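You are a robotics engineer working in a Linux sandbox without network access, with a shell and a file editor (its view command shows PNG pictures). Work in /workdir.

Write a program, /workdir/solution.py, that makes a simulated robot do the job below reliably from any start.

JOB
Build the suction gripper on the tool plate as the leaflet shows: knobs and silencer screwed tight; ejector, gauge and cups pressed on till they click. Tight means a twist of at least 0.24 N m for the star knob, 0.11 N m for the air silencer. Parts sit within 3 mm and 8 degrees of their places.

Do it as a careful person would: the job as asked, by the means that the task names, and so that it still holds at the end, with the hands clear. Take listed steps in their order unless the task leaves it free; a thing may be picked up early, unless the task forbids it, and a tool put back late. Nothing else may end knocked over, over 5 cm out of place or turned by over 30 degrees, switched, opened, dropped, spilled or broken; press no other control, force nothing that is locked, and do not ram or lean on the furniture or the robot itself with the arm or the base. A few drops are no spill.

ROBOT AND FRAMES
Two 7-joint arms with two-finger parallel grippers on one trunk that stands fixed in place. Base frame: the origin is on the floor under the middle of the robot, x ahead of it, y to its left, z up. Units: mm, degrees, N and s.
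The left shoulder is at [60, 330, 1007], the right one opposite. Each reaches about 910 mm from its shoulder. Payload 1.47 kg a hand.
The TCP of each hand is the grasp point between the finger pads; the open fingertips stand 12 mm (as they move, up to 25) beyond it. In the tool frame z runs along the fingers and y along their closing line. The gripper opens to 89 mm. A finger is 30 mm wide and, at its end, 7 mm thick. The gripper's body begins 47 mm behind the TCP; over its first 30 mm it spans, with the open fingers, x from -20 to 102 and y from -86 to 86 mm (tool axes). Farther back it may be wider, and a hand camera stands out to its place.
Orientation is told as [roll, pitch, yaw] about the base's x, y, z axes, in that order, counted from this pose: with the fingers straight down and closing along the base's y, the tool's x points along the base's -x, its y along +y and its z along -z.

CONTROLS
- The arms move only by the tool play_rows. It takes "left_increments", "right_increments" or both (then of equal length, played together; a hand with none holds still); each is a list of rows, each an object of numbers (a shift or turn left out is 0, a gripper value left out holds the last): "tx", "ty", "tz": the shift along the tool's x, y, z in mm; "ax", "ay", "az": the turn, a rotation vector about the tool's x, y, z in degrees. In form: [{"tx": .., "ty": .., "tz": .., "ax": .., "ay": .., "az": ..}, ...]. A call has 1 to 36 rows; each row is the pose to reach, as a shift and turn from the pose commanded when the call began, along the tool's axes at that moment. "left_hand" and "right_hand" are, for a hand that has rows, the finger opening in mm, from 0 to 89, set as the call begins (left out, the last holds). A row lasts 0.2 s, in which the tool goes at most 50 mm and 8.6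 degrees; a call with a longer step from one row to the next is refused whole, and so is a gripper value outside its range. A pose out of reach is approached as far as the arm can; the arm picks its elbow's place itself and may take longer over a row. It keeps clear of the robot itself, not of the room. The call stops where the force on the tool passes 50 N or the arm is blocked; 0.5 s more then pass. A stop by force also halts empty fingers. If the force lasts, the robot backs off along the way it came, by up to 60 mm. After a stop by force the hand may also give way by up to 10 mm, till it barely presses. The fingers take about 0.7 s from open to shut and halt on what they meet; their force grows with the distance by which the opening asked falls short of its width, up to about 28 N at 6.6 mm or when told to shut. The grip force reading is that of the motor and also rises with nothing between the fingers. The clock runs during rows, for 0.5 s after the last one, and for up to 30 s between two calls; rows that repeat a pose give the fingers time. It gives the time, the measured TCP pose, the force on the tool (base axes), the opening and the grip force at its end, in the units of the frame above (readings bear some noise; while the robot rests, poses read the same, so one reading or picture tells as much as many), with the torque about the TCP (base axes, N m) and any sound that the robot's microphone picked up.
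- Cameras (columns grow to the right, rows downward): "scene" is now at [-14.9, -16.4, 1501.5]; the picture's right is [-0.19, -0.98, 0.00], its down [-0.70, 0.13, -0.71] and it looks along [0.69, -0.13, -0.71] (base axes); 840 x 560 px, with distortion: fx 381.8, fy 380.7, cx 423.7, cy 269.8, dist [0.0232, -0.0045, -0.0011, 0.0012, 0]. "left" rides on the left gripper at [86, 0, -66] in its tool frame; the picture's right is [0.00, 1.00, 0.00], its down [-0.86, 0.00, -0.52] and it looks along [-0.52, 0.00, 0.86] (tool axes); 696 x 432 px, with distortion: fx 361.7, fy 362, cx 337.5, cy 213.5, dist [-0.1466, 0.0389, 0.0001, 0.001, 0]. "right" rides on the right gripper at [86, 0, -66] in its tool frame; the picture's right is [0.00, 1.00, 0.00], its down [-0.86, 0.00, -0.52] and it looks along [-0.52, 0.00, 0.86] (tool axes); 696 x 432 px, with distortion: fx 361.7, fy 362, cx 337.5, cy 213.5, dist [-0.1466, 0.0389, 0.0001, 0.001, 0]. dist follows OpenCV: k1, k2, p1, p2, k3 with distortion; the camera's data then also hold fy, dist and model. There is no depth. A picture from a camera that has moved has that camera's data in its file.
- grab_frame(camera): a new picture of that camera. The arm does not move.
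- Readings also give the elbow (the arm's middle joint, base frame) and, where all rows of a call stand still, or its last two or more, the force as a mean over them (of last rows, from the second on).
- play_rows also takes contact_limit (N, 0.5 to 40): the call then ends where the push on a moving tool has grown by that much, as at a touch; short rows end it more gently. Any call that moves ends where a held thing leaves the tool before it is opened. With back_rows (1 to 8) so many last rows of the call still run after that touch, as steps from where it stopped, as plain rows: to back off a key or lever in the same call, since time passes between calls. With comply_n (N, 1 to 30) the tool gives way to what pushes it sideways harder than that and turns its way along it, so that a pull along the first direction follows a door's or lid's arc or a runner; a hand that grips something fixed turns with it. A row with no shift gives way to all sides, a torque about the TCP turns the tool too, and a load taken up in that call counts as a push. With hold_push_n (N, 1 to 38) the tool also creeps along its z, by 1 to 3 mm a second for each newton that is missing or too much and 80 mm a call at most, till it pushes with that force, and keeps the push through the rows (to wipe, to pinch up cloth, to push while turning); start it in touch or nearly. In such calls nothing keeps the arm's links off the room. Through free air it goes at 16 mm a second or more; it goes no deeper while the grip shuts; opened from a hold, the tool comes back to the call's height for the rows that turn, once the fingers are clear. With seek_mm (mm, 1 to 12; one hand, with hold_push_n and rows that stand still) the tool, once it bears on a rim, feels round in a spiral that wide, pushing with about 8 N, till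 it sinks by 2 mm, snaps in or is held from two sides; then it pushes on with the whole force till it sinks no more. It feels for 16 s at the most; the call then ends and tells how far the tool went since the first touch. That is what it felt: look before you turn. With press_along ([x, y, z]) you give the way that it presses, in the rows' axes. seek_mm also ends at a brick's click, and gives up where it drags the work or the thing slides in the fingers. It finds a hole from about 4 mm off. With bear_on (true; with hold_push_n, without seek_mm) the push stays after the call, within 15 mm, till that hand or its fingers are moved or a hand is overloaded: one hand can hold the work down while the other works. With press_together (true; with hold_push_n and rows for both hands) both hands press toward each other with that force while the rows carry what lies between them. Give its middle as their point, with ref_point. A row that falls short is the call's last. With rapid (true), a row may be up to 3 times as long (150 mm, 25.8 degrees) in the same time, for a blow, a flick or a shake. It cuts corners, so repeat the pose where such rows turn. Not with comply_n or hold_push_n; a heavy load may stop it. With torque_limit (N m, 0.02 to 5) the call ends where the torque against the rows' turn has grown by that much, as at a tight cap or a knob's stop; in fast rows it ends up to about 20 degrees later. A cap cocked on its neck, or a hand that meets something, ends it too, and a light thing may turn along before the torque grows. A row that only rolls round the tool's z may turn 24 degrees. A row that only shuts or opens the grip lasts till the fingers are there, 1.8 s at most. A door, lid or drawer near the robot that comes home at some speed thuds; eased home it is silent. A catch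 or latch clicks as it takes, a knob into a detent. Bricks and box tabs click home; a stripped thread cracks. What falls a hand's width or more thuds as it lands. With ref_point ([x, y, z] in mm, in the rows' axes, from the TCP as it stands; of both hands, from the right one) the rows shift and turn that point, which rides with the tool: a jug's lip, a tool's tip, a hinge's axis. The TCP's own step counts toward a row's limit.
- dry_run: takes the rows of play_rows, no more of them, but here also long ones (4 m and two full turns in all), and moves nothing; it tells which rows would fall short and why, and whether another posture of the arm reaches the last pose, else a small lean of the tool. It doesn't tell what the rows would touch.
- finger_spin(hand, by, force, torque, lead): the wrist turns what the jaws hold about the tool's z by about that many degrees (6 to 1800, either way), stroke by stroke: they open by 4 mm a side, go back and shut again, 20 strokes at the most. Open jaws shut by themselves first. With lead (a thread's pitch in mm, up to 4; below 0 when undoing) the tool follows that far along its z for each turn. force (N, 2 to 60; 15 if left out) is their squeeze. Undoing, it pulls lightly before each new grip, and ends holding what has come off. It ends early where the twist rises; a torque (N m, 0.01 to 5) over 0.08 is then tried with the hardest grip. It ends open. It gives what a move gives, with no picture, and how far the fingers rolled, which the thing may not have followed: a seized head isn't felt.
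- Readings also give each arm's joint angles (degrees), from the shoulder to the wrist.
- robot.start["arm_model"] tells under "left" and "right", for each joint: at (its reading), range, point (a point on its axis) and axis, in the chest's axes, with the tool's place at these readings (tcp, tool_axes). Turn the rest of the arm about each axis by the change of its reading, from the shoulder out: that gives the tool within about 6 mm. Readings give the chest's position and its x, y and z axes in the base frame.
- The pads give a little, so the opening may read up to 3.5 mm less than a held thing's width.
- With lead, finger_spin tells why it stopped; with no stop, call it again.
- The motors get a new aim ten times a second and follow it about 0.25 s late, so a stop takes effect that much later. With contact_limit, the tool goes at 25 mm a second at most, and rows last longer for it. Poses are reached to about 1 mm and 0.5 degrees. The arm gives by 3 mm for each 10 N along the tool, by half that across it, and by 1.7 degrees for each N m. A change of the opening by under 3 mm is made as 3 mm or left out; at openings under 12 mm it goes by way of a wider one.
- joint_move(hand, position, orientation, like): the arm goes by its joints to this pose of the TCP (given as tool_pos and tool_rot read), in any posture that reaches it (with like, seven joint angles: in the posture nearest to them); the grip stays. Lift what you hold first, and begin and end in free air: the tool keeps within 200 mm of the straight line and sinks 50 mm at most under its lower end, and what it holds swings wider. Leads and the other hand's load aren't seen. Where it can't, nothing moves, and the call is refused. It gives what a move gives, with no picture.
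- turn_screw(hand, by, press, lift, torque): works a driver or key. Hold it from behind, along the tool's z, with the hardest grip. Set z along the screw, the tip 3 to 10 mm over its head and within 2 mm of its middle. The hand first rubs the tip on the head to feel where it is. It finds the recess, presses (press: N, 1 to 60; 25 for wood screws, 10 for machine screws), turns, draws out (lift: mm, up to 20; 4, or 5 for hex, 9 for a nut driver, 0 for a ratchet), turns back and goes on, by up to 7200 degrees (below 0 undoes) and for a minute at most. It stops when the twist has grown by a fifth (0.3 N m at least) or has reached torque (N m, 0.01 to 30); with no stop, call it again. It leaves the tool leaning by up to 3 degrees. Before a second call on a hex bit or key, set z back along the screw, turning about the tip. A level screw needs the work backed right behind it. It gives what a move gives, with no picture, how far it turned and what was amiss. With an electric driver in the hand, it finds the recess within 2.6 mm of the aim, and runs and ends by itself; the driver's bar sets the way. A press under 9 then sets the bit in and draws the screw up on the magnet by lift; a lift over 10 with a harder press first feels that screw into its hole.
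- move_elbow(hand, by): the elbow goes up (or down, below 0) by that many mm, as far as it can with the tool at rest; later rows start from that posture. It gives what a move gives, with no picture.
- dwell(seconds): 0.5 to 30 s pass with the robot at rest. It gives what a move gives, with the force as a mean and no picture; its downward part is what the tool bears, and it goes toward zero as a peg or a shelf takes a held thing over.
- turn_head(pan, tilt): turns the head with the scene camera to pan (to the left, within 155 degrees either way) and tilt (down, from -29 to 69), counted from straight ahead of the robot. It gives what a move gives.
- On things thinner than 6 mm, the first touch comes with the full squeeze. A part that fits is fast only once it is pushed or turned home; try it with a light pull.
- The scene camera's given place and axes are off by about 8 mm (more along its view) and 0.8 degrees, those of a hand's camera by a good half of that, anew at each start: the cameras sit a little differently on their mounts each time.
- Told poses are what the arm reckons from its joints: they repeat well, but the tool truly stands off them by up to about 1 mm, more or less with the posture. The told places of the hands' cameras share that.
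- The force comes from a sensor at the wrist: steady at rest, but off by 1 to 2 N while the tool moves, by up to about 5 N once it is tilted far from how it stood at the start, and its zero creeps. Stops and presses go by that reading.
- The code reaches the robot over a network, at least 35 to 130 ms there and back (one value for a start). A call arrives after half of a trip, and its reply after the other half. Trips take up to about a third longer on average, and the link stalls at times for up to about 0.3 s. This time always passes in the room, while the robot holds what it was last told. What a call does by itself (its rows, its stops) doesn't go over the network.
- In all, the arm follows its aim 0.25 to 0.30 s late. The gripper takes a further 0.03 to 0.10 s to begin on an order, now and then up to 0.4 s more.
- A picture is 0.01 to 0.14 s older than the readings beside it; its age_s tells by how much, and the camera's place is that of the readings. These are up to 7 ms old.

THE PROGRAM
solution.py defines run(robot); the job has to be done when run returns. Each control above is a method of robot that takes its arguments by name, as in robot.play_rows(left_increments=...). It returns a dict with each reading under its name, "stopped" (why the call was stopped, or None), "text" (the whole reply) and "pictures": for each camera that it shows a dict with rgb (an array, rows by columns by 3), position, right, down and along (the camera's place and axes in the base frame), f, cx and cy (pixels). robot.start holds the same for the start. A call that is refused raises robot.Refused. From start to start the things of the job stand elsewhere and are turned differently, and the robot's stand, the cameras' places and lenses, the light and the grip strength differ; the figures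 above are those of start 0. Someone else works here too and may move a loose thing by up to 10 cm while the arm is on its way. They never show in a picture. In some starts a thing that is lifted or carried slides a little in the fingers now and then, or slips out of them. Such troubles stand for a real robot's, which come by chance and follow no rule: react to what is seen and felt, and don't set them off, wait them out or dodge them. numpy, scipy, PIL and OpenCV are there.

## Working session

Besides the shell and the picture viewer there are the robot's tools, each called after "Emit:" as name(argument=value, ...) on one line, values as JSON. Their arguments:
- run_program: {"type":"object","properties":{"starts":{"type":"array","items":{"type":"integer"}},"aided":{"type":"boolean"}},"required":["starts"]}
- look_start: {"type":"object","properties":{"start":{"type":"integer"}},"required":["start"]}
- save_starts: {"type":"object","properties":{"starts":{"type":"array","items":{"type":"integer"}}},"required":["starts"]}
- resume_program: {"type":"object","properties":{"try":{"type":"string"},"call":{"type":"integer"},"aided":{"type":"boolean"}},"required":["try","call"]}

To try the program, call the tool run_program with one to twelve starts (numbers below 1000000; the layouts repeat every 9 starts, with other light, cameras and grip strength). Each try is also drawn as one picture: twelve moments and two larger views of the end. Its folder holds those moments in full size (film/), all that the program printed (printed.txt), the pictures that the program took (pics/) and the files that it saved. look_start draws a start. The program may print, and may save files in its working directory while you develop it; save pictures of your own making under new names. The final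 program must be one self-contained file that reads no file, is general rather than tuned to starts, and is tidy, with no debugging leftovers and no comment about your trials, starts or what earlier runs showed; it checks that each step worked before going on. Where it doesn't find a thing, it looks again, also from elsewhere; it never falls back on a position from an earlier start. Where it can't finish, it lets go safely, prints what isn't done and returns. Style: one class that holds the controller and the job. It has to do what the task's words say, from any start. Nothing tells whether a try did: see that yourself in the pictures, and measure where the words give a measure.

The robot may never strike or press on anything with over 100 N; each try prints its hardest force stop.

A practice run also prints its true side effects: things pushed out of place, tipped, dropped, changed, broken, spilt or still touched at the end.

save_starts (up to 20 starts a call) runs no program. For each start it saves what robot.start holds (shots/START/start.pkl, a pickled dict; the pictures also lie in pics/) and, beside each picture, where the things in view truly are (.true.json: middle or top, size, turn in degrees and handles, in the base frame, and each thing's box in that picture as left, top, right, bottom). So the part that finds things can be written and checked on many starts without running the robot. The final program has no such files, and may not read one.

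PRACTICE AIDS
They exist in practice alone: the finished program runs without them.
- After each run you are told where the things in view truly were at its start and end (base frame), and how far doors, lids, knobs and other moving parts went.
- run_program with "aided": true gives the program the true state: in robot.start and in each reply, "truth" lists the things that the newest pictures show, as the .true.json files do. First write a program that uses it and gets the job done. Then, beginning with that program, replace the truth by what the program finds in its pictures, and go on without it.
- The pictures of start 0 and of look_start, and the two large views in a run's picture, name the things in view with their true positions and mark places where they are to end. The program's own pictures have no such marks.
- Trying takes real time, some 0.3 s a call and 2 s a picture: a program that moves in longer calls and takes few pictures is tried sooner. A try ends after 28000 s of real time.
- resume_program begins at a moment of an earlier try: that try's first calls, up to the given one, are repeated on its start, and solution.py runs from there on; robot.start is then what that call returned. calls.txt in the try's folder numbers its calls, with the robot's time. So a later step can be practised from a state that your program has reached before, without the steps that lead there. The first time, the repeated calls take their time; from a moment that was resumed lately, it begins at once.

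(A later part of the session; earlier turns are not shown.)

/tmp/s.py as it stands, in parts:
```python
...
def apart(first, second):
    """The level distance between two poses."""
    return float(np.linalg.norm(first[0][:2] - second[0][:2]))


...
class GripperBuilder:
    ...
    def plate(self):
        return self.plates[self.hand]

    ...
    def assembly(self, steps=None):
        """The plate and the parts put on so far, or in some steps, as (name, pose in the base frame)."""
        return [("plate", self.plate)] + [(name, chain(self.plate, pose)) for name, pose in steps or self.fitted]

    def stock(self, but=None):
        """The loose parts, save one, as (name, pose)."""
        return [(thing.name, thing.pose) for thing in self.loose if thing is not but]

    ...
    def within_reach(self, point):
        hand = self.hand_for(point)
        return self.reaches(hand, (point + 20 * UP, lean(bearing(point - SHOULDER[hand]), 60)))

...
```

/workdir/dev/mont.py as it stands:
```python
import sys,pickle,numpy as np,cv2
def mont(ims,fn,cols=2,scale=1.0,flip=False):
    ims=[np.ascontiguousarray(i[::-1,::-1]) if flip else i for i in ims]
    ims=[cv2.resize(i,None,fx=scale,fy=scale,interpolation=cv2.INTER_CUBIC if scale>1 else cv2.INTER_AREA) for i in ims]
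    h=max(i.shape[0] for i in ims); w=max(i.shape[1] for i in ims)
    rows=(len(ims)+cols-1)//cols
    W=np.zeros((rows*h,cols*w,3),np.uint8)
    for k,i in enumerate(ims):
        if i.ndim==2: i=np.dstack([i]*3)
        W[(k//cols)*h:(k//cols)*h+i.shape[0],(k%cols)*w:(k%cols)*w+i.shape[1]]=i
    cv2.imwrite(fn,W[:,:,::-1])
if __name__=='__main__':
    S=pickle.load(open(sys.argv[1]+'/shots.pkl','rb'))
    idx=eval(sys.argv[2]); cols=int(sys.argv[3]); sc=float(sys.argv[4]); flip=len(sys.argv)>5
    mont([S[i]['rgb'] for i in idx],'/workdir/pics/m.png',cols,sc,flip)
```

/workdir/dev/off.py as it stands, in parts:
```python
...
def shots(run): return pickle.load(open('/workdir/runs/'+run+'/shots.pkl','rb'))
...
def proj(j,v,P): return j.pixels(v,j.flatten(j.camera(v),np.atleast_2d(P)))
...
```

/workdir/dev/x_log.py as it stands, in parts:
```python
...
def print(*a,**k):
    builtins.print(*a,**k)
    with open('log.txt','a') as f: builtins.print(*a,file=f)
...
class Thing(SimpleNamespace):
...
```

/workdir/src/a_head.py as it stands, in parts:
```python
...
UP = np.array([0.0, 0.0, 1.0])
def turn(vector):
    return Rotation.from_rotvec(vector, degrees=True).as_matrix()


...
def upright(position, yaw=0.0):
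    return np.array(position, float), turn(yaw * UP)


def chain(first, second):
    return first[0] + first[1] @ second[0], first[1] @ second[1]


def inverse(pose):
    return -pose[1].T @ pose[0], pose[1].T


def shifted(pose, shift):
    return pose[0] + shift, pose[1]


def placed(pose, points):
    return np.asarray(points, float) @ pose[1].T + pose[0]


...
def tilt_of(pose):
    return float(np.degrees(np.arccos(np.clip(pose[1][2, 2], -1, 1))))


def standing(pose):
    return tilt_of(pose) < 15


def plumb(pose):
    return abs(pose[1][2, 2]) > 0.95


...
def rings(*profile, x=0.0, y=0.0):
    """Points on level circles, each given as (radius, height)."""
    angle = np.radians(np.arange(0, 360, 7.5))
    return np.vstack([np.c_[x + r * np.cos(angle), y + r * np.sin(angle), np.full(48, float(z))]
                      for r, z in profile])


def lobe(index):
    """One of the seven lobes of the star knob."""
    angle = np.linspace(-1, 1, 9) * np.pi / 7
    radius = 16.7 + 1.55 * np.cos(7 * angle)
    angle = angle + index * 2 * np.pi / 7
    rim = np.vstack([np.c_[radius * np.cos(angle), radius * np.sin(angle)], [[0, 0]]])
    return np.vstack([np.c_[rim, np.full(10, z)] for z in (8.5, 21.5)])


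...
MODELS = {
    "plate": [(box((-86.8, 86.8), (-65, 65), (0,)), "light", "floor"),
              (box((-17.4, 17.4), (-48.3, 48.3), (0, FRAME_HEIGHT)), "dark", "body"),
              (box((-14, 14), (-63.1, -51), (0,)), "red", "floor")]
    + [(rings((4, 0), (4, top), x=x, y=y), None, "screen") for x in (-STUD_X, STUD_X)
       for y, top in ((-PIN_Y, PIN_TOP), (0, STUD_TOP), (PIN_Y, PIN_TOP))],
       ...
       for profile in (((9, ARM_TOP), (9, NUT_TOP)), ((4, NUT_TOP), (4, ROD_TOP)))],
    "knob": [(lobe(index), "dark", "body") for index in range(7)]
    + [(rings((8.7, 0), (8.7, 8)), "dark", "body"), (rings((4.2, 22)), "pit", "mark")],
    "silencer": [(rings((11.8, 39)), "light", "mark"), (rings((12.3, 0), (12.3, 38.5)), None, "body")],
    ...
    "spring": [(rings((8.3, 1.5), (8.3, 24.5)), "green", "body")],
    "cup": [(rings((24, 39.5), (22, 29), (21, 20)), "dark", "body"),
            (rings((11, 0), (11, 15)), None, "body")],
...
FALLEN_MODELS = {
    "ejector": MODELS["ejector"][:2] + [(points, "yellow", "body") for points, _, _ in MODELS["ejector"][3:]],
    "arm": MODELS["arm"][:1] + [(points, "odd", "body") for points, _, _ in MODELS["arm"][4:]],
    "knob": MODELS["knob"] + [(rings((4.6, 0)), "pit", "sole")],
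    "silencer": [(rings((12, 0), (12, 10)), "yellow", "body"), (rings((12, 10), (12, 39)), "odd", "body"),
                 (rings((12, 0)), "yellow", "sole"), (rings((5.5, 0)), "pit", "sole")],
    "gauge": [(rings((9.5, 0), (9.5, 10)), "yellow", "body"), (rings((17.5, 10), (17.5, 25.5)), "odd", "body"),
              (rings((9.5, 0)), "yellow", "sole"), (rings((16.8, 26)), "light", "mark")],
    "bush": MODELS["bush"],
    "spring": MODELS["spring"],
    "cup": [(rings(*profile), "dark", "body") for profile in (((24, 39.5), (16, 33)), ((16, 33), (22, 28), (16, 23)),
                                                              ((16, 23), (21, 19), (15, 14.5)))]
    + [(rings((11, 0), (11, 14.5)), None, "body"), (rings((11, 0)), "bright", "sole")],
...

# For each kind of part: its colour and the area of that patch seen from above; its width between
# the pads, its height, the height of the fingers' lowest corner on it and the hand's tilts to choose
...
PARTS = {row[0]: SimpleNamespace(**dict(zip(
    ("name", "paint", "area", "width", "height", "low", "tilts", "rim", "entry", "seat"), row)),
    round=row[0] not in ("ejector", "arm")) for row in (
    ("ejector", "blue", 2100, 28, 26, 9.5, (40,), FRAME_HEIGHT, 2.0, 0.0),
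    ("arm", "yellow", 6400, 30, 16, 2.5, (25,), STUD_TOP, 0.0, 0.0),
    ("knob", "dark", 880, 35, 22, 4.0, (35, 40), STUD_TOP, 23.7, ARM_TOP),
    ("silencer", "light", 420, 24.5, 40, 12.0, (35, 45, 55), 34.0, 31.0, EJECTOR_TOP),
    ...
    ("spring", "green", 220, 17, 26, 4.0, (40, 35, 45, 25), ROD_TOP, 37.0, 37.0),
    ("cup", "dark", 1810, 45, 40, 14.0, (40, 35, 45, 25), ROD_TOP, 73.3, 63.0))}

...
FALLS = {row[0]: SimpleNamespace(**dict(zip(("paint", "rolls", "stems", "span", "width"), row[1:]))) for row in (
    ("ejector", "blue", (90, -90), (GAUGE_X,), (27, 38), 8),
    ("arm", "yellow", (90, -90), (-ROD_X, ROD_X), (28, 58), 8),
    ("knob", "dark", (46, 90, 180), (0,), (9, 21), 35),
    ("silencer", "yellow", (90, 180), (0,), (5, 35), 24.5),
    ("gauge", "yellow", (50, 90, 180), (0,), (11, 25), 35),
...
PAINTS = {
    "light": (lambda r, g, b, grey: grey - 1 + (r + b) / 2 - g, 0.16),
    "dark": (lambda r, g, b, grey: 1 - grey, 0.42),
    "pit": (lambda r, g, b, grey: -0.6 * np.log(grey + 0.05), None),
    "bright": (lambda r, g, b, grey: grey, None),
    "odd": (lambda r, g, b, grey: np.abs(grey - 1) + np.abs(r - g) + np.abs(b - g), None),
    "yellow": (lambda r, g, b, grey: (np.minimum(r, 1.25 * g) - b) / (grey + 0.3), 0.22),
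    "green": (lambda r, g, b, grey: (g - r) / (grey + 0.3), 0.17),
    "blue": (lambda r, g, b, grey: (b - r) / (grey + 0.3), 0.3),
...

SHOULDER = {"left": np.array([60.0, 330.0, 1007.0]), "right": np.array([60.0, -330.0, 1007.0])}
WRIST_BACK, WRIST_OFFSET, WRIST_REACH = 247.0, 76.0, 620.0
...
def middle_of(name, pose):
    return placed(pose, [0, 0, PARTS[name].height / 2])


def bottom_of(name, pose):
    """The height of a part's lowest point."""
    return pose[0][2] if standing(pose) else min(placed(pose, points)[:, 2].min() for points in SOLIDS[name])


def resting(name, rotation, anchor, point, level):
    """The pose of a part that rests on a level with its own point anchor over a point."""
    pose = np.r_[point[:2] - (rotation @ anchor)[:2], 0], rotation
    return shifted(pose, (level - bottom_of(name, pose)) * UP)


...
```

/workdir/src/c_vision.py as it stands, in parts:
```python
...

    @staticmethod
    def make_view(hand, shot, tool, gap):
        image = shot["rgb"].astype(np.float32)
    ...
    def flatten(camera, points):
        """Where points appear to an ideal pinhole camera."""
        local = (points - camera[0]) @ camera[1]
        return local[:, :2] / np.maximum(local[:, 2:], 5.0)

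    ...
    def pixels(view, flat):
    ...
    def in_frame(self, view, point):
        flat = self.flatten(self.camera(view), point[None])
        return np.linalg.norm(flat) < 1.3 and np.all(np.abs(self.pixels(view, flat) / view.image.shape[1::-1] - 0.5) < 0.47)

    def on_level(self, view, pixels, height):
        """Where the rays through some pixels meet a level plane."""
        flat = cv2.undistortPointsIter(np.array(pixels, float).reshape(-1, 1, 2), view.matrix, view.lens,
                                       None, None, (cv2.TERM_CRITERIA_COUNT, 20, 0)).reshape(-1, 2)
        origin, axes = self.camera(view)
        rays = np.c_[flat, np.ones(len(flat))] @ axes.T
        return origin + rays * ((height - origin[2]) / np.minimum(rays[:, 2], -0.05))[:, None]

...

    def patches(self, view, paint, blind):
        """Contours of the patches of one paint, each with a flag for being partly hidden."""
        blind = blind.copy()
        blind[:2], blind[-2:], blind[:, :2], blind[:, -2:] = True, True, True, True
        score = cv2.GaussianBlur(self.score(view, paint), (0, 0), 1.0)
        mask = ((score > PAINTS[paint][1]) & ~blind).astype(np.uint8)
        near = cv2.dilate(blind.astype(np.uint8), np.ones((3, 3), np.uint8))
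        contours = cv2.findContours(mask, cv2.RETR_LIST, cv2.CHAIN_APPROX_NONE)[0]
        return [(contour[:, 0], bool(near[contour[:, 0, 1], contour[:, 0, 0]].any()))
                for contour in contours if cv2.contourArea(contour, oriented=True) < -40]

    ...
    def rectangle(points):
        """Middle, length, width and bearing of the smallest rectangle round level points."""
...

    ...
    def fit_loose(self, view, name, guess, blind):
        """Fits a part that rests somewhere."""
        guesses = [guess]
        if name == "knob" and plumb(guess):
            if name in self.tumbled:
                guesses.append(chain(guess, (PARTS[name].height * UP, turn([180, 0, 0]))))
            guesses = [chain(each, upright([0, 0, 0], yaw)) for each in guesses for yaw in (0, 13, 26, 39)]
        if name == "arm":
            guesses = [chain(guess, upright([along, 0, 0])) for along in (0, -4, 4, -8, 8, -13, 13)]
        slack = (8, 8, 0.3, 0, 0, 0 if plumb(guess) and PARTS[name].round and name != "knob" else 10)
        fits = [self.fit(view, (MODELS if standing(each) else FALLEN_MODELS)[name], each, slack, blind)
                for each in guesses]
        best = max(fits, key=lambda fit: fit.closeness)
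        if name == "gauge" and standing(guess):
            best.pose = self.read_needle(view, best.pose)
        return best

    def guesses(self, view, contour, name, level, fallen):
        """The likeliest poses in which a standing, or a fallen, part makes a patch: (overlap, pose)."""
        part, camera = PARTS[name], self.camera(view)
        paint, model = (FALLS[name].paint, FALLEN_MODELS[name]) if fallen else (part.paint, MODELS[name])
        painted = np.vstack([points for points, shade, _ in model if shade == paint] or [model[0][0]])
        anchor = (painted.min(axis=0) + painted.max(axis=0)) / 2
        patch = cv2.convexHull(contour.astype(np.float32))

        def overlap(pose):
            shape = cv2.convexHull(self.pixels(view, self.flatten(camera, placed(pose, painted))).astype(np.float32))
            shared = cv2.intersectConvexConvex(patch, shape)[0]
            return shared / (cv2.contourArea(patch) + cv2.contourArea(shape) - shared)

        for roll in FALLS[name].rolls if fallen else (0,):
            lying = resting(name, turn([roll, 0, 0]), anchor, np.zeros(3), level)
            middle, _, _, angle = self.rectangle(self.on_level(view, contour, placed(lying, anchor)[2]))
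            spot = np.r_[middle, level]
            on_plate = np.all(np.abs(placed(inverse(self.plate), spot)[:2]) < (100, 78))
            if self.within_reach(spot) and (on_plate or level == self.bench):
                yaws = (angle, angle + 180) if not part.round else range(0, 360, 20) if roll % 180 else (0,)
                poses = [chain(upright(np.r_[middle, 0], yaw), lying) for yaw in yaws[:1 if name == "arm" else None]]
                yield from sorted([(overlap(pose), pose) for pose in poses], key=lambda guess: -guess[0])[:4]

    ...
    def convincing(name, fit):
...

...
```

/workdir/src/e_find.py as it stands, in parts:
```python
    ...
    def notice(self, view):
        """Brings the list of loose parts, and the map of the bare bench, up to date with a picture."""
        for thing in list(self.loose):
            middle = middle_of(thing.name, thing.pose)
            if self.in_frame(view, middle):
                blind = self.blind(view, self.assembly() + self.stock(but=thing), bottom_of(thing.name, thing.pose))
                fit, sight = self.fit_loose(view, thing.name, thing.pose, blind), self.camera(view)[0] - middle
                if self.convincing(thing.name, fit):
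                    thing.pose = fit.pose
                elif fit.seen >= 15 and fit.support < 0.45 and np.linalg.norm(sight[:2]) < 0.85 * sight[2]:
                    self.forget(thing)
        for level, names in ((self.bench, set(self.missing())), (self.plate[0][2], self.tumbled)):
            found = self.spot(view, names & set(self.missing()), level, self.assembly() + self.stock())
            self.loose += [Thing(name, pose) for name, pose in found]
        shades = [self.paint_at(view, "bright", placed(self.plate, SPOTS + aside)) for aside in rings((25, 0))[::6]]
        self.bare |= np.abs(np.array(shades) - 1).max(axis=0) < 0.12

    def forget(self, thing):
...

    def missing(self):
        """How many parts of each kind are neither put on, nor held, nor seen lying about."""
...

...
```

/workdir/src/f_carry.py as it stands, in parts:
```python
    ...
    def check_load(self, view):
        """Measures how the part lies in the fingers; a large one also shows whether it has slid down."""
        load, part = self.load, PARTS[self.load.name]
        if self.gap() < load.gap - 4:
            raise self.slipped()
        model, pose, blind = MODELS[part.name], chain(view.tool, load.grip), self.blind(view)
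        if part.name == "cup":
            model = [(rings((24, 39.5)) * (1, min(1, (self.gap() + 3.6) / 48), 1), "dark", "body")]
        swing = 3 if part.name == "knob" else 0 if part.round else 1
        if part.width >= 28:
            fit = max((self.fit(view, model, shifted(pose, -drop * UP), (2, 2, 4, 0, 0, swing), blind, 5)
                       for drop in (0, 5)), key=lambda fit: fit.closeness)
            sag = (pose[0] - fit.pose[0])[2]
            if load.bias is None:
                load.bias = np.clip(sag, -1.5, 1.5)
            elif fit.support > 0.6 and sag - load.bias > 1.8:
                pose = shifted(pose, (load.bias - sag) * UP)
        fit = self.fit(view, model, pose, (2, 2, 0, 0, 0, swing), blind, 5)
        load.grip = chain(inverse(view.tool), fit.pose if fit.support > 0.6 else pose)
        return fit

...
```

View /workdir/pics/m.png

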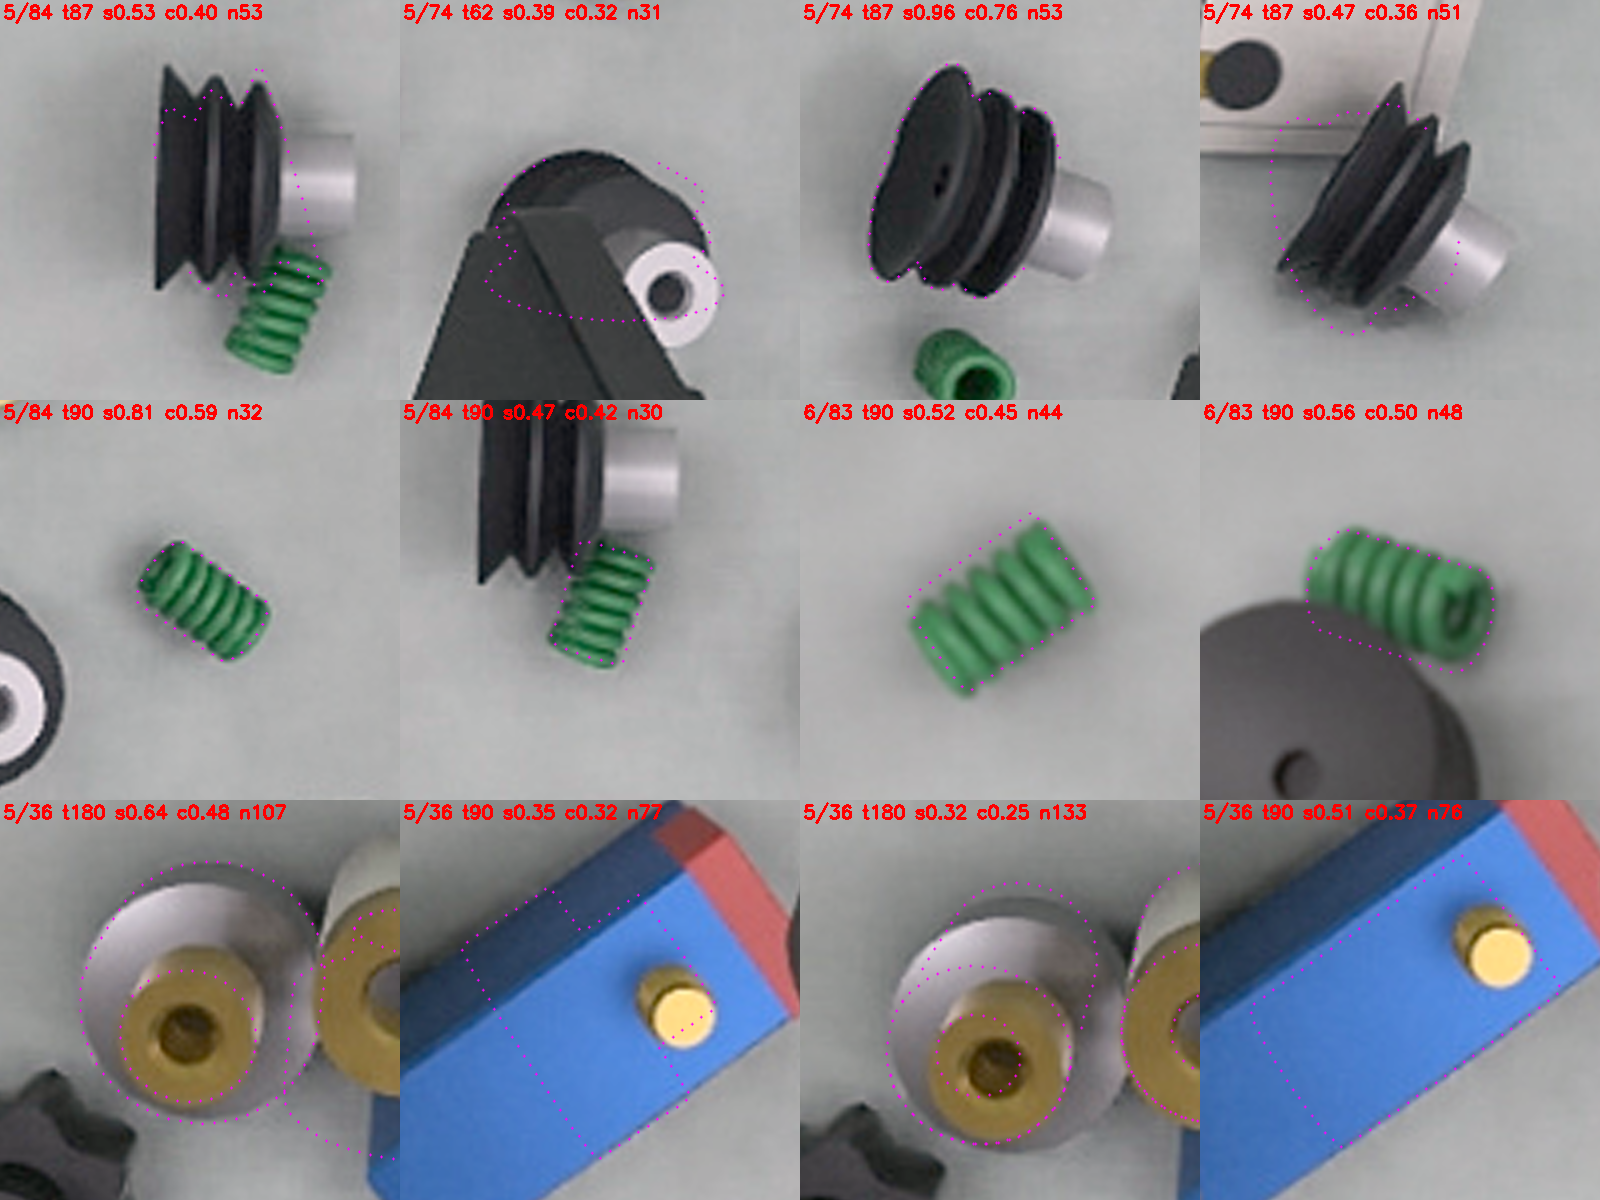

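```bash
cd /workdir; python3 - <<'EOF'
def sub(f,a,b):
    s=open(f).read(); assert s.count(a)==1,(f,a,s.count(a)); open(f,'w').write(s.replace(a,b))
A='src/a_head.py';C='src/c_vision.py'
s=open(C).read()
a=s.index('    def guesses('); b=s.index('    @staticmethod\n    def convincing')
s=s[:a]+'''    def match(self, view, model, paint, pose, mask, bounds):
        """Slides a model's silhouette over a box in a mask of its paint; returns the best score and pixel shift."""
        camera = self.camera(view)
        pieces = sorted([(placed(pose, points), shade) for points, shade, _ in model],
                        key=lambda piece: -np.linalg.norm(piece[0].mean(axis=0) - camera[0]))
        shapes = [self.pixels(view, self.flatten(camera, points)).round().astype(np.int32) for points, _ in pieces]
        painted = np.vstack([shape for shape, (_, shade) in zip(shapes, pieces) if shade == paint])
        corner, size = painted.min(axis=0) - 4, np.ptp(painted, axis=0) + 9
        if size.max() > 900:
            return 0.0, np.zeros(2)
        labels = np.zeros(size[::-1], np.uint8)
        for shape, (_, shade) in zip(shapes, pieces):
            cv2.fillConvexPoly(labels, cv2.convexHull(shape - corner), {paint: 1, None: 2, "pit": 2}.get(shade, 0))
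        inside = labels == 1
        ring = (cv2.dilate(inside.astype(np.uint8), np.ones((9, 9), np.uint8)) > 0) & (labels == 0)
        weights = inside / max(inside.sum(), 40) - 0.6 * ring / max(ring.sum(), 1)
        first, extent = np.array(bounds[:2]) - size // 2, np.array(bounds[2:]) + size
        window = cv2.warpAffine(mask, np.c_[np.eye(2), -first], extent.tolist(), borderValue=HIDDEN)
        _, score, _, best = cv2.minMaxLoc(cv2.matchTemplate(window, weights.astype(np.float32), cv2.TM_CCORR))
        return score, first + best - corner

    def guesses(self, view, contour, mask, name, level, fallen):
        """The poses in which a standing, or a fallen, part might make some of a patch: (score, name, pose)."""
        part = PARTS[name]
        paint, model = (FALLS[name].paint, FALLEN_MODELS[name]) if fallen else (part.paint, MODELS[name])
        model = [(points, paint if shade == "vivid" else shade, role) for points, shade, role in model]
        painted = np.vstack([points for points, shade, _ in model if shade == paint])
        anchor = (painted.min(axis=0) + painted.max(axis=0)) / 2
        for roll in FALLS[name].rolls if fallen else (0,):
            lying = resting(name, turn([roll, 0, 0]), anchor, np.zeros(3), level)
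            height = placed(lying, anchor)[2]
            middle, length, _, angle = self.rectangle(self.on_level(view, contour, height))
            if length < 0.3 * np.ptp(painted, axis=0).max() or not self.within_reach(np.r_[middle, level]):
                continue
            if level > self.bench and np.any(np.abs(placed(inverse(self.plate), np.r_[middle, 0])[:2]) > (100, 78)):
                continue
            at = self.pixels(view, self.flatten(self.camera(view), np.r_[middle, height][None]))
            yaws = (angle, angle + 180) if not part.round else range(0, 360, 20) if roll % 180 else (0,)
            for yaw in yaws[:1] if name == "arm" else yaws:
                pose = chain(upright(np.r_[middle, 0], yaw), lying)
                score, shift = self.match(view, model, paint, pose, mask, cv2.boundingRect(contour))
                yield score, name, shifted(pose, self.on_level(view, at + shift, height)[0] - np.r_[middle, height])

    def identify(self, view, contour, paint, kinds, level, blind):
        """The part that best explains a patch of one paint, as (name, pose); None if none does."""
        mask = np.where(blind, HIDDEN, self.painted(view, paint)).astype(np.float32)
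        guesses = sorted([guess for name, fallen in kinds
                          for guess in self.guesses(view, contour, mask, name, level, fallen)],
                         key=lambda guess: -guess[0])
        tried, fits = Counter(), []
        for score, name, guess in guesses:
            tried[name, round(tilt_of(guess))] += 1
            if score > max(0.5, guesses[0][0] - 0.25) and tried[name, round(tilt_of(guess))] <= 3:
                fits.append((name, self.fit_loose(view, name, guess, blind)))
        fits = [(name, fit) for name, fit in fits if fit.seen >= 20 and self.convincing(name, fit)]
        name, fit = max(fits, key=lambda pair: (pair[1].closeness - 0.4) * pair[1].seen, default=(None, None))
        return fit and (name, fit.pose)

    def spot(self, view, names, level, known):
        """The parts of some kinds that rest on a level and aren't known yet, as (name, pose)."""
        found, blind = [], self.blind(view, known, level) if names else None
        for paint in PAINTS:
            kinds = [(name, False) for name in names if PARTS[name].paint == paint]
            kinds += [(name, True) for name in names if FALLS[name].paint == paint and name in self.tumbled]
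            for contour, _ in self.patches(view, paint, blind) if kinds else ():
                for _ in range(3):
                    hit = self.identify(view, contour, paint, kinds, level, blind)
                    if hit:
                        found.append(hit)
                        blind = blind | self.blind(view, [hit], level)
                    if not hit or blind[contour[:, 1], contour[:, 0]].mean() > 0.75:
                        break
        return found

'''+s[b:]
s=s.replace('''        score = cv2.GaussianBlur(self.score(view, paint), (0, 0), 1.0)
        mask = ((score > PAINTS[paint][1]) & ~blind).astype(np.uint8)
''','''        mask = (self.painted(view, paint) & ~blind).astype(np.uint8)
''')
s=s.replace('''    def patches(self''','''    def painted(self, view, paint):
        return cv2.GaussianBlur(self.score(view, paint), (0, 0), 1.0) > PAINTS[paint][1]

    def patches(self''')
s=s.replace('slack = (8, 8, 0.3, 0, 0,','slack = (8, 8, 0, 0, 0,')
open(C,'w').write(s)
s=open(A).read()
s=s.replace('''    "dark": (lambda r, g, b, grey: 1 - grey, 0.42),
''','''    "dark": (lambda r, g, b, grey: 1 - grey, 0.42),
    "black": (lambda r, g, b, grey: 1 - grey - 3 * np.maximum(np.maximum(g, b) - r - 0.06, 0), 0.42),
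''')
s=s.replace('[(lobe(index), "dark", "body")','[(lobe(index), "black", "body")').replace('(8.7, 8)), "dark"','(8.7, 8)), "black"').replace('(21, 20)), "dark"','(21, 20)), "black"')
s=s.replace('''(rings(*profile), "dark", "body") for profile in (((24, 39.5), (16, 33)), ((16, 33), (22, 28), (16, 23)),
                                                              ((16, 23), (21, 19), (15, 14.5)))]''','''(rings(*profile), "black", "body") for profile in (
        ((24, 39.5), (16, 33)), ((16, 33), (22, 28), (16, 23)), ((16, 23), (21, 19), (15, 14.5)))]''')
s=s.replace('("knob", "dark"','("knob", "black"').replace('("cup", "dark"','("cup", "black"')
s=s.replace('''    "bush": MODELS["bush"],
    "spring": MODELS["spring"],''','''    "bush": MODELS["bush"] + [(rings((5.1, 0)), "pit", "sole")],
    "spring": [(rings((7.7, 0.5), (7.7, 25.5)), "green", "body")],''')
s=s.replace('''"gauge": [(rings((9.5, 0), (9.5, 10)), "yellow", "body"), (rings((17.5, 10), (17.5, 25.5)), "odd", "body"),
              (rings((9.5, 0)), "yellow", "sole"),''','''"gauge": [(rings((9, 0), (9, 12)), "yellow", "body"), (rings((17.5, 12), (17.5, 25.5)), "odd", "body"),
              (rings((9, 0)), "yellow", "sole"), (rings((4, 0)), "pit", "sole"),''')
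s=s.replace('''SHOULDER = {''','''HIDDEN = 0.45    # what a pixel that can't be seen counts for in a mask of one paint

SHOULDER = {''')
import re
# the patch area is no longer needed
s=s.replace('"paint", "area", "width"','"paint", "width"')
s=re.sub(r'(\("(?:ejector|arm|knob|silencer|gauge|bush|spring|cup)", "\w+"), \d+, (\d)',r'\1, \2',s)
s=s.replace('its colour and the area of that patch seen from above;','its colour seen from above;')
open(A,'w').write(s)
sub('src/f_carry.py','"dark", "body")]','"black", "body")]')
s=open('src/e_find.py').read()
a=s.index('        for thing in list(self.loose):'); b=s.index('        shades =')
s=s[:a]+'''        doubtful = []
        for thing in list(self.loose):
            middle = middle_of(thing.name, thing.pose)
            if self.in_frame(view, middle):
                blind = self.blind(view, self.assembly() + self.stock(but=thing), bottom_of(thing.name, thing.pose))
                fit, sight = self.fit_loose(view, thing.name, thing.pose, blind), self.camera(view)[0] - middle
                if self.convincing(thing.name, fit):
                    thing.pose = fit.pose
                elif fit.seen >= 15 and np.linalg.norm(sight[:2]) < 0.85 * sight[2]:
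                    self.forget(thing)
                    doubtful += [thing] * int(fit.support > 0.45)
        for level, names in ((self.bench, set(PARTS)), (self.plate[0][2], self.tumbled)):
            found = self.spot(view, sorted(names & set(self.missing())), level, self.assembly() + self.stock())
            self.loose += [Thing(name, pose) for name, pose in found]
        self.loose += [thing for thing in doubtful if self.missing()[thing.name]]
'''+s[b:]
open('src/e_find.py','w').write(s)
EOF
sed -n '/^PARTS/,/^FALLS/p' src/a_head.py; grep -n '"ejector", "blue"' src/a_head.py
```

```text
PARTS = {row[0]: SimpleNamespace(**dict(zip(
    ("name", "paint", "width", "height", "low", "tilts", "rim", "entry", "seat"), row)),
    round=row[0] not in ("ejector", "arm")) for row in (
    ("ejector", "blue", 28, 26, 9.5, (40,), FRAME_HEIGHT, 2.0, 0.0),
    ("arm", "yellow", 30, 16, 2.5, (25,), STUD_TOP, 0.0, 0.0),
    ("knob", "black", 35, 22, 4.0, (35, 40), STUD_TOP, 23.7, ARM_TOP),
    ("silencer", "light", 24.5, 40, 12.0, (35, 45, 55), 34.0, 31.0, EJECTOR_TOP),
    ("gauge", "light", 35, 26, 6.0, (35, 45, 55), 38.0, 35.4, EJECTOR_TOP),
    ("bush", "yellow", 19, 16, 2.0, (40, 35, 45, 25), ROD_TOP, NUT_TOP, NUT_TOP),
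    ("spring", "green", 17, 26, 4.0, (40, 35, 45, 25), ROD_TOP, 37.0, 37.0),
    ("cup", "black", 45, 40, 14.0, (40, 35, 45, 25), ROD_TOP, 73.3, 63.0))}

# For each kind of part when it has fallen: the colour to look for, the rolls about its x at which
# it comes to rest, and the stems by which it is turned upright (their x, span in z and thickness).
FALLS = {row[0]: SimpleNamespace(**dict(zip(("paint", "rolls", "stems", "span", "width"), row[1:]))) for row in (
196:    ("ejector", "blue", 28, 26, 9.5, (40,), FRAME_HEIGHT, 2.0, 0.0),
208:    ("ejector", "blue", (90, -90), (GAUGE_X,), (27, 38), 8),
```

```bash
cd /workdir; python3 - <<'EOF'
s=open('src/e_find.py').read()
s=s.replace('''        self.loose += [thing for thing in doubtful if self.missing()[thing.name]]
''','''        self.loose += [thing for thing in doubtful if self.missing()[thing.name]
                       and all(apart(thing.pose, pose) > 30 for name, pose in self.stock() if name == thing.name)]
''')
open('src/e_find.py','w').write(s)
EOF
cd dev; timeout 570 python3 t11.py "(5,6)"
```

```text
('arm', 0) [18, 17, 17]
('bush', 0) [33, 31, 26]
('cup', 0) [19, 19, 19]
('cup', 60) [9, 9, 9]
('cup', 90) [13, 12, 12]
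('cup', 180) [17, 17, 17]
('knob', 0) [3, 3, 3]
('knob', 180) [19, 19, 13]
('spring', 0) [35, 34, 31]
('spring', 90) [12, 12, 11]
time 4.126484597173076 48
```

View /workdir/pics/m.png

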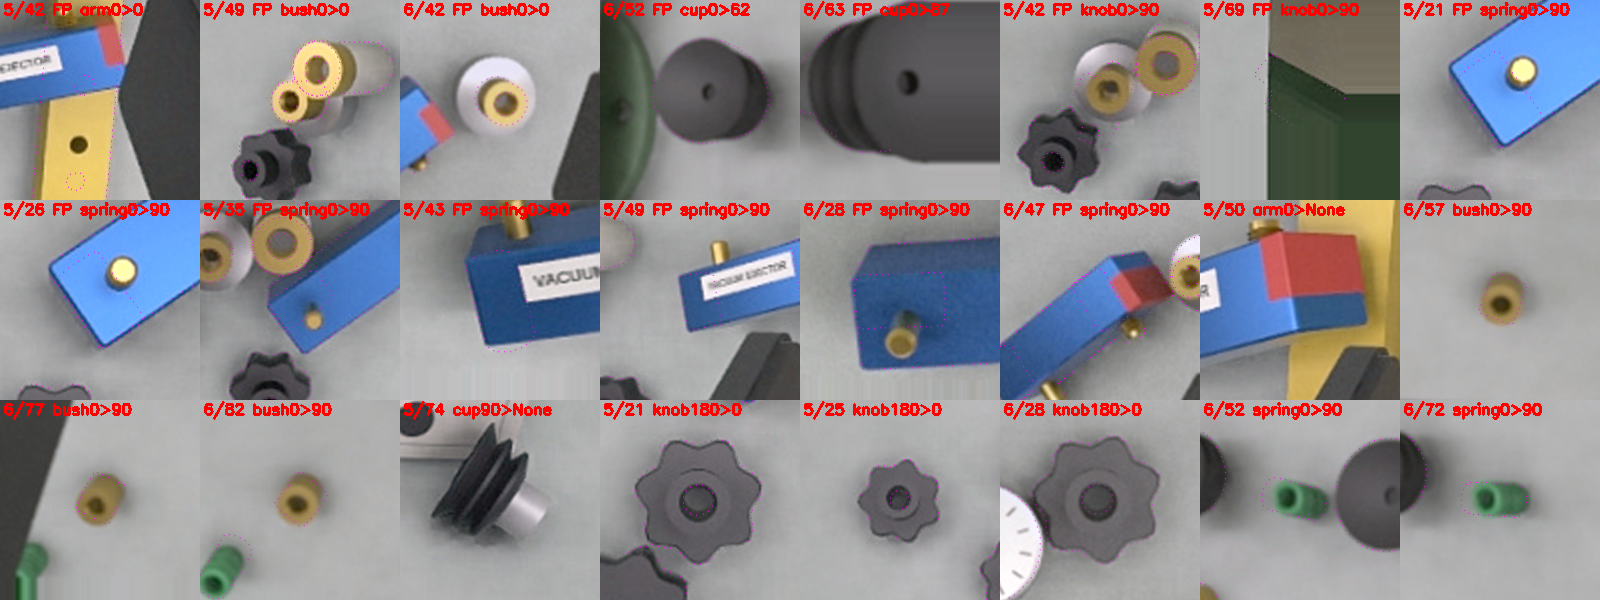

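```bash
cd /workdir; sed -i 's|"green": (lambda r, g, b, grey: (g - r) / (grey + 0.3), 0.17)|"green": (lambda r, g, b, grey: np.minimum(g - r, 2 * (g - b)) / (grey + 0.3), 0.17)|' src/a_head.py; cd dev; cat > t14.py <<'EOF'
from off import *
rows=[]
for r in (5,6,7,8):
    S=shots('023_start%d'%r)
    for i,s in enumerate(S):
        T=[t for t in s['truth'] if 'knob' in t['name'] and (t['tilt']<3 or t['tilt']>177) and 745<t['centre'][2]<756]
        if not T or s['load']: continue
        j,v=at(s); blind=j.blind(v)
        for t in T:
            c=np.array(t['centre']); p=proj(j,v,c)[0]; sight=j.camera(v)[0]-c
            if not(50<p[0]<646 and 40<p[1]<392) or blind[int(p[1])-20:int(p[1])+20,int(p[0])-25:int(p[0])+25].any() or np.linalg.norm(sight[:2])>0.6*sight[2]: continue
            g=upright([c[0],c[1],j.bench]); out=[]
            for gg,m in((g,MODELS),(chain(g,(22*UP,turn([180,0,0]))),FALLEN_MODELS)):
                fs=[j.fit(v,m['knob'],chain(gg,upright([0,0,0],y)),(8,8,0,0,0,10),blind) for y in(0,13,26,39)]
                f=max(fs,key=lambda f:f.closeness)
                lob=[x for x in m['knob'] if x[1]=='black']
                fz=j.fit(v,lob,f.pose,(8,8,10,0,0,10),blind,5)
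                out+=[f.closeness,fz.pose[0][2]-f.pose[0][2],fz.closeness]
            rows.append((t['tilt'],np.linalg.norm(sight),np.degrees(np.arctan2(np.linalg.norm(sight[:2]),sight[2])),*out,r,i))
rows.sort(key=lambda a:(a[0]>90,a[1]))
for a in rows[::2]: print('t%3d d%3.0f ob%2.0f | up c%.2f dz%5.1f c%.2f | down c%.2f dz%5.1f c%.2f  %d/%d'%a, '<<<'*((a[3]>a[6])!=(a[0]<90)))
EOF
python3 t14.py
```

```text
Traceback (most recent call last):
  File "/workdir/dev/t14.py", line 12, in <module>
    g=upright([c[0],c[1],j.bench]); out=[]
                         ^^^^^^^
  File "<string>", line 342, in bench
  File "<string>", line 338, in plate
KeyError: 'left'
```

```bash
cd /workdir/dev; sed -i "s/if not T or s\['load'\]: continue/if not T or s['load'] or s['cam'] not in s['plates']: continue/" t14.py; python3 t14.py
```

```text
Traceback (most recent call last):
  File "/workdir/dev/t14.py", line 21, in <module>
    for a in rows[::2]: print('t%3d d%3.0f ob%2.0f | up c%.2f dz%5.1f c%.2f | down c%.2f dz%5.1f c%.2f  %d/%d'%a, '<<<'*((a[3]>a[6])!=(a[0]<90)))
                                                                                                                  ~~~~~^^~~~~~~~~~~~~~~~~~~~~~~~
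TypeError: can't multiply sequence by non-int of type 'numpy.bool'
```

```bash
cd /workdir/dev; sed -i "s/'<<<'\*((a/'<<<'*int((a/" t14.py; python3 t14.py
```

```text
t  0 d168 ob10 | up c0.74 dz  1.0 c0.73 | down c0.30 dz  8.9 c0.73  7/17 
t  0 d171 ob10 | up c0.72 dz  1.5 c0.77 | down c0.29 dz  9.5 c0.77  6/20 
t  0 d173 ob 9 | up c0.73 dz  2.2 c0.77 | down c0.29 dz 10.2 c0.77  5/18 
t  0 d173 ob 9 | up c0.75 dz  2.0 c0.78 | down c0.29 dz 10.0 c0.78  5/23 
t  0 d175 ob12 | up c0.69 dz  1.3 c0.71 | down c0.32 dz  9.2 c0.71  8/23 
t  0 d182 ob20 | up c0.69 dz  1.4 c0.63 | down c0.26 dz  9.1 c0.63  5/18 
t  0 d214 ob 4 | up c0.79 dz  3.6 c0.93 | down c0.40 dz 11.6 c0.93  8/21 
t  0 d225 ob 2 | up c0.77 dz  4.5 c0.94 | down c0.44 dz 12.3 c0.94  7/21 
t  0 d228 ob 2 | up c0.75 dz  4.8 c0.95 | down c0.40 dz 12.6 c0.95  6/19 
t  0 d230 ob 2 | up c0.76 dz  5.0 c0.94 | down c0.49 dz 12.8 c0.94  5/22 
t  0 d231 ob 1 | up c0.76 dz  4.5 c0.95 | down c0.41 dz 12.4 c0.95  8/24 
t  0 d231 ob 2 | up c0.78 dz  4.1 c0.95 | down c0.42 dz 12.0 c0.95  8/22 
t  0 d237 ob26 | up c0.64 dz  0.6 c0.70 | down c0.44 dz  8.2 c0.69  8/55 
t  0 d240 ob16 | up c0.73 dz  2.1 c0.72 | down c0.49 dz  8.9 c0.69  5/17 
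t  0 d324 ob 3 | up c0.85 dz  6.4 c0.98 | down c0.53 dz 13.8 c0.98  8/20 
t  0 d330 ob13 | up c0.84 dz  1.7 c0.89 | down c0.60 dz  8.8 c0.89  5/20 
t  0 d337 ob 6 | up c0.85 dz  6.8 c0.95 | down c0.55 dz 14.0 c0.94  6/17 
t  0 d339 ob12 | up c0.86 dz  2.2 c0.91 | down c0.62 dz  9.2 c0.90  7/15 
t  0 d339 ob 9 | up c0.91 dz  3.1 c0.95 | down c0.60 dz 10.3 c0.95  6/18 
t  0 d341 ob 8 | up c0.92 dz  2.3 c0.96 | down c0.66 dz  9.5 c0.96  8/16 
t  0 d345 ob14 | up c0.82 dz -2.0 c0.87 | down c0.67 dz  4.9 c0.86  6/16 
t  0 d348 ob22 | up c0.66 dz -6.5 c0.76 | down c0.63 dz -0.0 c0.77  8/59 
t  0 d355 ob21 | up c0.71 dz -2.9 c0.81 | down c0.64 dz  3.7 c0.81  7/15 
t  0 d363 ob22 | up c0.77 dz -2.1 c0.78 | down c0.62 dz  3.9 c0.78  5/16 
t  0 d365 ob22 | up c0.66 dz -4.8 c0.79 | down c0.64 dz  1.3 c0.79  8/16 
t  0 d373 ob25 | up c0.80 dz -2.3 c0.80 | down c0.66 dz  4.0 c0.80  5/15 
t  0 d383 ob28 | up c0.68 dz -3.9 c0.82 | down c0.65 dz  2.4 c0.82  8/37 
t180 d166 ob11 | up c0.32 dz -5.1 c0.69 | down c0.51 dz  2.9 c0.69  6/30 
t180 d191 ob23 | up c0.37 dz -7.1 c0.70 | down c0.67 dz  0.9 c0.70  6/40 
t180 d208 ob 6 | up c0.58 dz -4.7 c0.91 | down c0.68 dz  3.2 c0.91  7/25 
t180 d211 ob 5 | up c0.61 dz -3.1 c0.82 | down c0.56 dz  4.8 c0.82  6/28 <<<
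t180 d213 ob 5 | up c0.64 dz -3.9 c0.92 | down c0.64 dz  4.0 c0.92  5/26 
t180 d213 ob 4 | up c0.59 dz -4.7 c0.94 | down c0.75 dz  3.2 c0.94  8/28 
t180 d220 ob15 | up c0.46 dz -5.9 c0.75 | down c0.63 dz  1.8 c0.75  5/26 
t180 d228 ob25 | up c0.38 dz -7.9 c0.76 | down c0.74 dz -0.0 c0.76  7/30 
t180 d232 ob 8 | up c0.69 dz -4.0 c0.91 | down c0.70 dz  3.8 c0.91  5/22 
t180 d244 ob17 | up c0.50 dz -6.8 c0.73 | down c0.67 dz  0.9 c0.73  5/37 
t180 d257 ob25 | up c0.45 dz -8.4 c0.74 | down c0.77 dz -0.8 c0.74  8/56 
t180 d324 ob 6 | up c0.82 dz -0.9 c0.96 | down c0.79 dz  6.4 c0.96  5/25 <<<
t180 d325 ob 7 | up c0.82 dz -3.1 c0.95 | down c0.82 dz  4.3 c0.95  5/25 
t180 d327 ob 9 | up c0.86 dz -2.8 c0.96 | down c0.90 dz  4.6 c0.96  8/27 
t180 d328 ob13 | up c0.73 dz -5.0 c0.90 | down c0.88 dz  2.1 c0.90  6/42 
t180 d330 ob14 | up c0.70 dz -7.6 c0.90 | down c0.86 dz -0.4 c0.90  6/22 
t180 d332 ob17 | up c0.61 dz -7.7 c0.86 | down c0.89 dz -0.5 c0.86  7/34 
t180 d333 ob 4 | up c0.84 dz -1.5 c0.98 | down c0.82 dz  5.8 c0.98  7/94 <<<
t180 d335 ob17 | up c0.59 dz -8.6 c0.86 | down c0.87 dz -1.6 c0.87  6/32 
t180 d341 ob 6 | up c0.87 dz -0.6 c0.95 | down c0.87 dz  6.6 c0.95  8/37 <<<
t180 d345 ob21 | up c0.57 dz -8.4 c0.85 | down c0.85 dz -1.5 c0.86  5/30 
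t180 d348 ob22 | up c0.50 dz-12.2 c0.83 | down c0.73 dz -5.2 c0.84  8/64 
t180 d349 ob14 | up c0.67 dz-10.0 c0.90 | down c0.88 dz -3.1 c0.90  8/36 
t180 d352 ob23 | up c0.53 dz-10.7 c0.83 | down c0.74 dz -3.9 c0.83  8/59 
t180 d354 ob25 | up c0.55 dz -9.9 c0.87 | down c0.84 dz -3.0 c0.88  6/32 
t180 d355 ob24 | up c0.53 dz-10.2 c0.86 | down c0.82 dz -3.3 c0.86  5/42 
t180 d358 ob22 | up c0.53 dz-12.0 c0.87 | down c0.77 dz -5.1 c0.87  7/93 
t180 d370 ob26 | up c0.58 dz -8.7 c0.87 | down c0.84 dz -1.9 c0.88  7/43 
t180 d380 ob29 | up c0.55 dz -5.6 c0.74 | down c0.70 dz  0.0 c0.73  7/93 
t180 d383 ob28 | up c0.62 dz -7.2 c0.89 | down c0.88 dz -0.5 c0.89  5/88 
t180 d387 ob31 | up c0.54 dz -7.4 c0.75 | down c0.72 dz -1.6 c0.76  7/94 
```

```bash
cd /workdir/dev; cat > t15.py <<'EOF'
from off import *
data=[]
for r in (5,6,7,8):
    S=shots('023_start%d'%r)
    for i,s in enumerate(S):
        T=[t for t in s['truth'] if 'knob' in t['name'] and (t['tilt']<3 or t['tilt']>177) and 745<t['centre'][2]<756]
        if not T or s['load'] or s['cam'] not in s['plates']: continue
        j,v=at(s); blind=j.blind(v)
        for t in T:
            c=np.array(t['centre']); p=proj(j,v,c)[0]; sight=j.camera(v)[0]-c
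            if not(50<p[0]<646 and 40<p[1]<392) or blind[int(p[1])-20:int(p[1])+20,int(p[0])-25:int(p[0])+25].any() or np.linalg.norm(sight[:2])>0.6*sight[2] or np.linalg.norm(sight)>270: continue
            g=upright([c[0],c[1],j.bench])
            if t['tilt']>90: g=chain(g,(22*UP,turn([180,0,0])))
            f=max([j.fit(v,MODELS['knob'][:7],chain(g,upright([0,0,0],y)),(8,8,0,0,0,10),blind) for y in(0,13,26,39)],key=lambda f:f.closeness)
            data.append((j,v,blind,f.pose))
data=data[::2]; print(len(data))
def mk(R,A,z0,z1,P=0):
    out=[]
    for index in range(7):
        a=np.linspace(-1,1,9)*np.pi/7; rad=R+A*np.cos(7*a)+P*np.cos(14*a); a=a+index*2*np.pi/7
        rim=np.vstack([np.c_[rad*np.cos(a),rad*np.sin(a)],[[0,0]]]); out.append((np.vstack([np.c_[rim,np.full(10,z)] for z in(z0,z1)]),'black','body'))
    return out
def ev(p): m=mk(*p); return np.mean([j.fit(v,m,g,(8,8,0,0,0,10),b,3).closeness for j,v,b,g in data])
p=np.array([16.7,1.55,8.5,21.5,0]); best=ev(p); print(best)
for it in range(4):
    for k,d in enumerate((0.15,0.15,1.5,1,0.15)):
        for sg in(1,-1):
            while 1:
                q=p.copy(); q[k]+=sg*d; e=ev(q)
                if e>best: p,best=q,e
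                else: break
    print(p,best)
EOF
python3 t15.py
```

```text
25
0.720560782747668
[17.    1.85 10.   19.5   0.15] 0.9039009688049259
[17.    1.85 10.   19.5   0.15] 0.9039009688049259
[17.    1.85 10.   19.5   0.15] 0.9039009688049259
[17.    1.85 10.   19.5   0.15] 0.9039009688049259
```

```bash
cd /workdir; python3 - <<'EOF'
def sub(f,a,b):
    s=open(f).read(); assert s.count(a)==1,(f,a,s.count(a)); open(f,'w').write(s.replace(a,b))
A='src/a_head.py'
sub(A,'radius = 16.7 + 1.55 * np.cos(7 * angle)','radius = 17 + 1.85 * np.cos(7 * angle) + 0.15 * np.cos(14 * angle)')
sub(A,'for z in (8.5, 21.5)]','for z in (10, 19.5)]')
sub(A,'''[(rings((8.7, 0), (8.7, 8)), "black", "body"), (rings''','''[(rings((8.7, 0), (8.7, 8)), "black", "body"), (rings((13, 19.5), (13, 22)), None, "body"),
       (rings''')
EOF
cd dev; cat > t16.py <<'EOF'
from off import *
def gather(name,fallen,runs,maxd=270,N=30):
    data=[]
    for r in runs:
        S=shots(r)
        for i,s in enumerate(S):
            if s['load'] or s['cam'] not in s['plates'] or s['by'] not in (('run',) if fallen else ('pick_up',)): continue
            j,v=at(s); j.tumbled={name} if fallen else set()
            if fallen:
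                if not any(name in t['name'] and t['tilt']>30 for t in s['truth']) and name in('cup','spring','bush'): continue
                if name not in('cup','spring','bush') and s['cam']!='left': continue
                P=[p for n,p in j.spot(v,[name],j.bench,j.assembly()+[x for x in j.stock() if x[0]!=name]) if not standing(p)]
            else: P=[p for n,p in j.stock() if n==name]
            for p in P:
                c=middle_of(name,p); sight=j.camera(v)[0]-c
                if not j.in_frame(v,c) or np.linalg.norm(sight[:2])>0.6*sight[2] or np.linalg.norm(sight)>maxd: continue
                b=j.blind(v,[x for x in j.stock() if x[0]!=name],j.bench); f=j.fit_loose(v,name,p,b)
                if f.seen>25 and f.support>0.45: data.append((j,v,b,f.pose))
    return data[::len(data)//N+1]
def opt(name,data,mk,p,steps):
    ev=lambda p:(lambda m:np.mean([j.fit(v,m,g,(8,8,0,0,0,0 if plumb(g) else 5),b,3).closeness for j,v,b,g in data]))(mk(*p))
    p=np.array(p,float); best=b0=ev(p)
    for it in range(2):
        for k,d in enumerate(steps):
            for sg in(1,-1):
                while 1:
                    q=p.copy(); q[k]+=sg*d; e=ev(q)
                    if e>best+0.002: p,best=q,e
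                    else: break
    print(name,len(data),'%.2f -> %.2f'%(b0,best),p,flush=True)
R=['023_start5','023_start6','023_start7','023_start8']; R2=['022_start2','023_start6','023_start8']
opt('spring',gather('spring',0,R2),lambda r,a,b:[(rings((r,a),(r,b)),'green','body')],(8.3,1.5,24.5),(.15,.7,.7))
opt('bush',gather('bush',0,R2),lambda r,a,b,h:[(rings((r,a),(r,b)),'yellow','body'),(rings((h,16)),'pit','mark')],(9.5,0,16,5.1),(.15,.7,.5,.15))
opt('cup',gather('cup',0,R2),lambda r,z,r2,z2,r3,z3:[(rings((r,z),(r2,z2),(r3,z3)),'black','body'),(rings((11,0),(11,15)),None,'body')],(24,39.5,22,29,21,20),(.15,.5,.4,1,.4,1))
opt('lying spring',gather('spring',1,R,340),lambda r,a,b:[(rings((r,a),(r,b)),'green','body')],(7.7,.5,25.5),(.15,.3,.3))
EOF
timeout 570 python3 t16.py
```

```text
spring 22 0.69 -> 0.90 [ 8.   1.5 24.5]
bush 17 0.70 -> 0.73 [ 9.65  1.4  16.    5.1 ]
cup 24 0.89 -> 0.96 [23.85 39.5  22.   29.   21.   20.  ]
lying spring 10 0.63 -> 0.70 [ 7.25  0.5  25.5 ]
```

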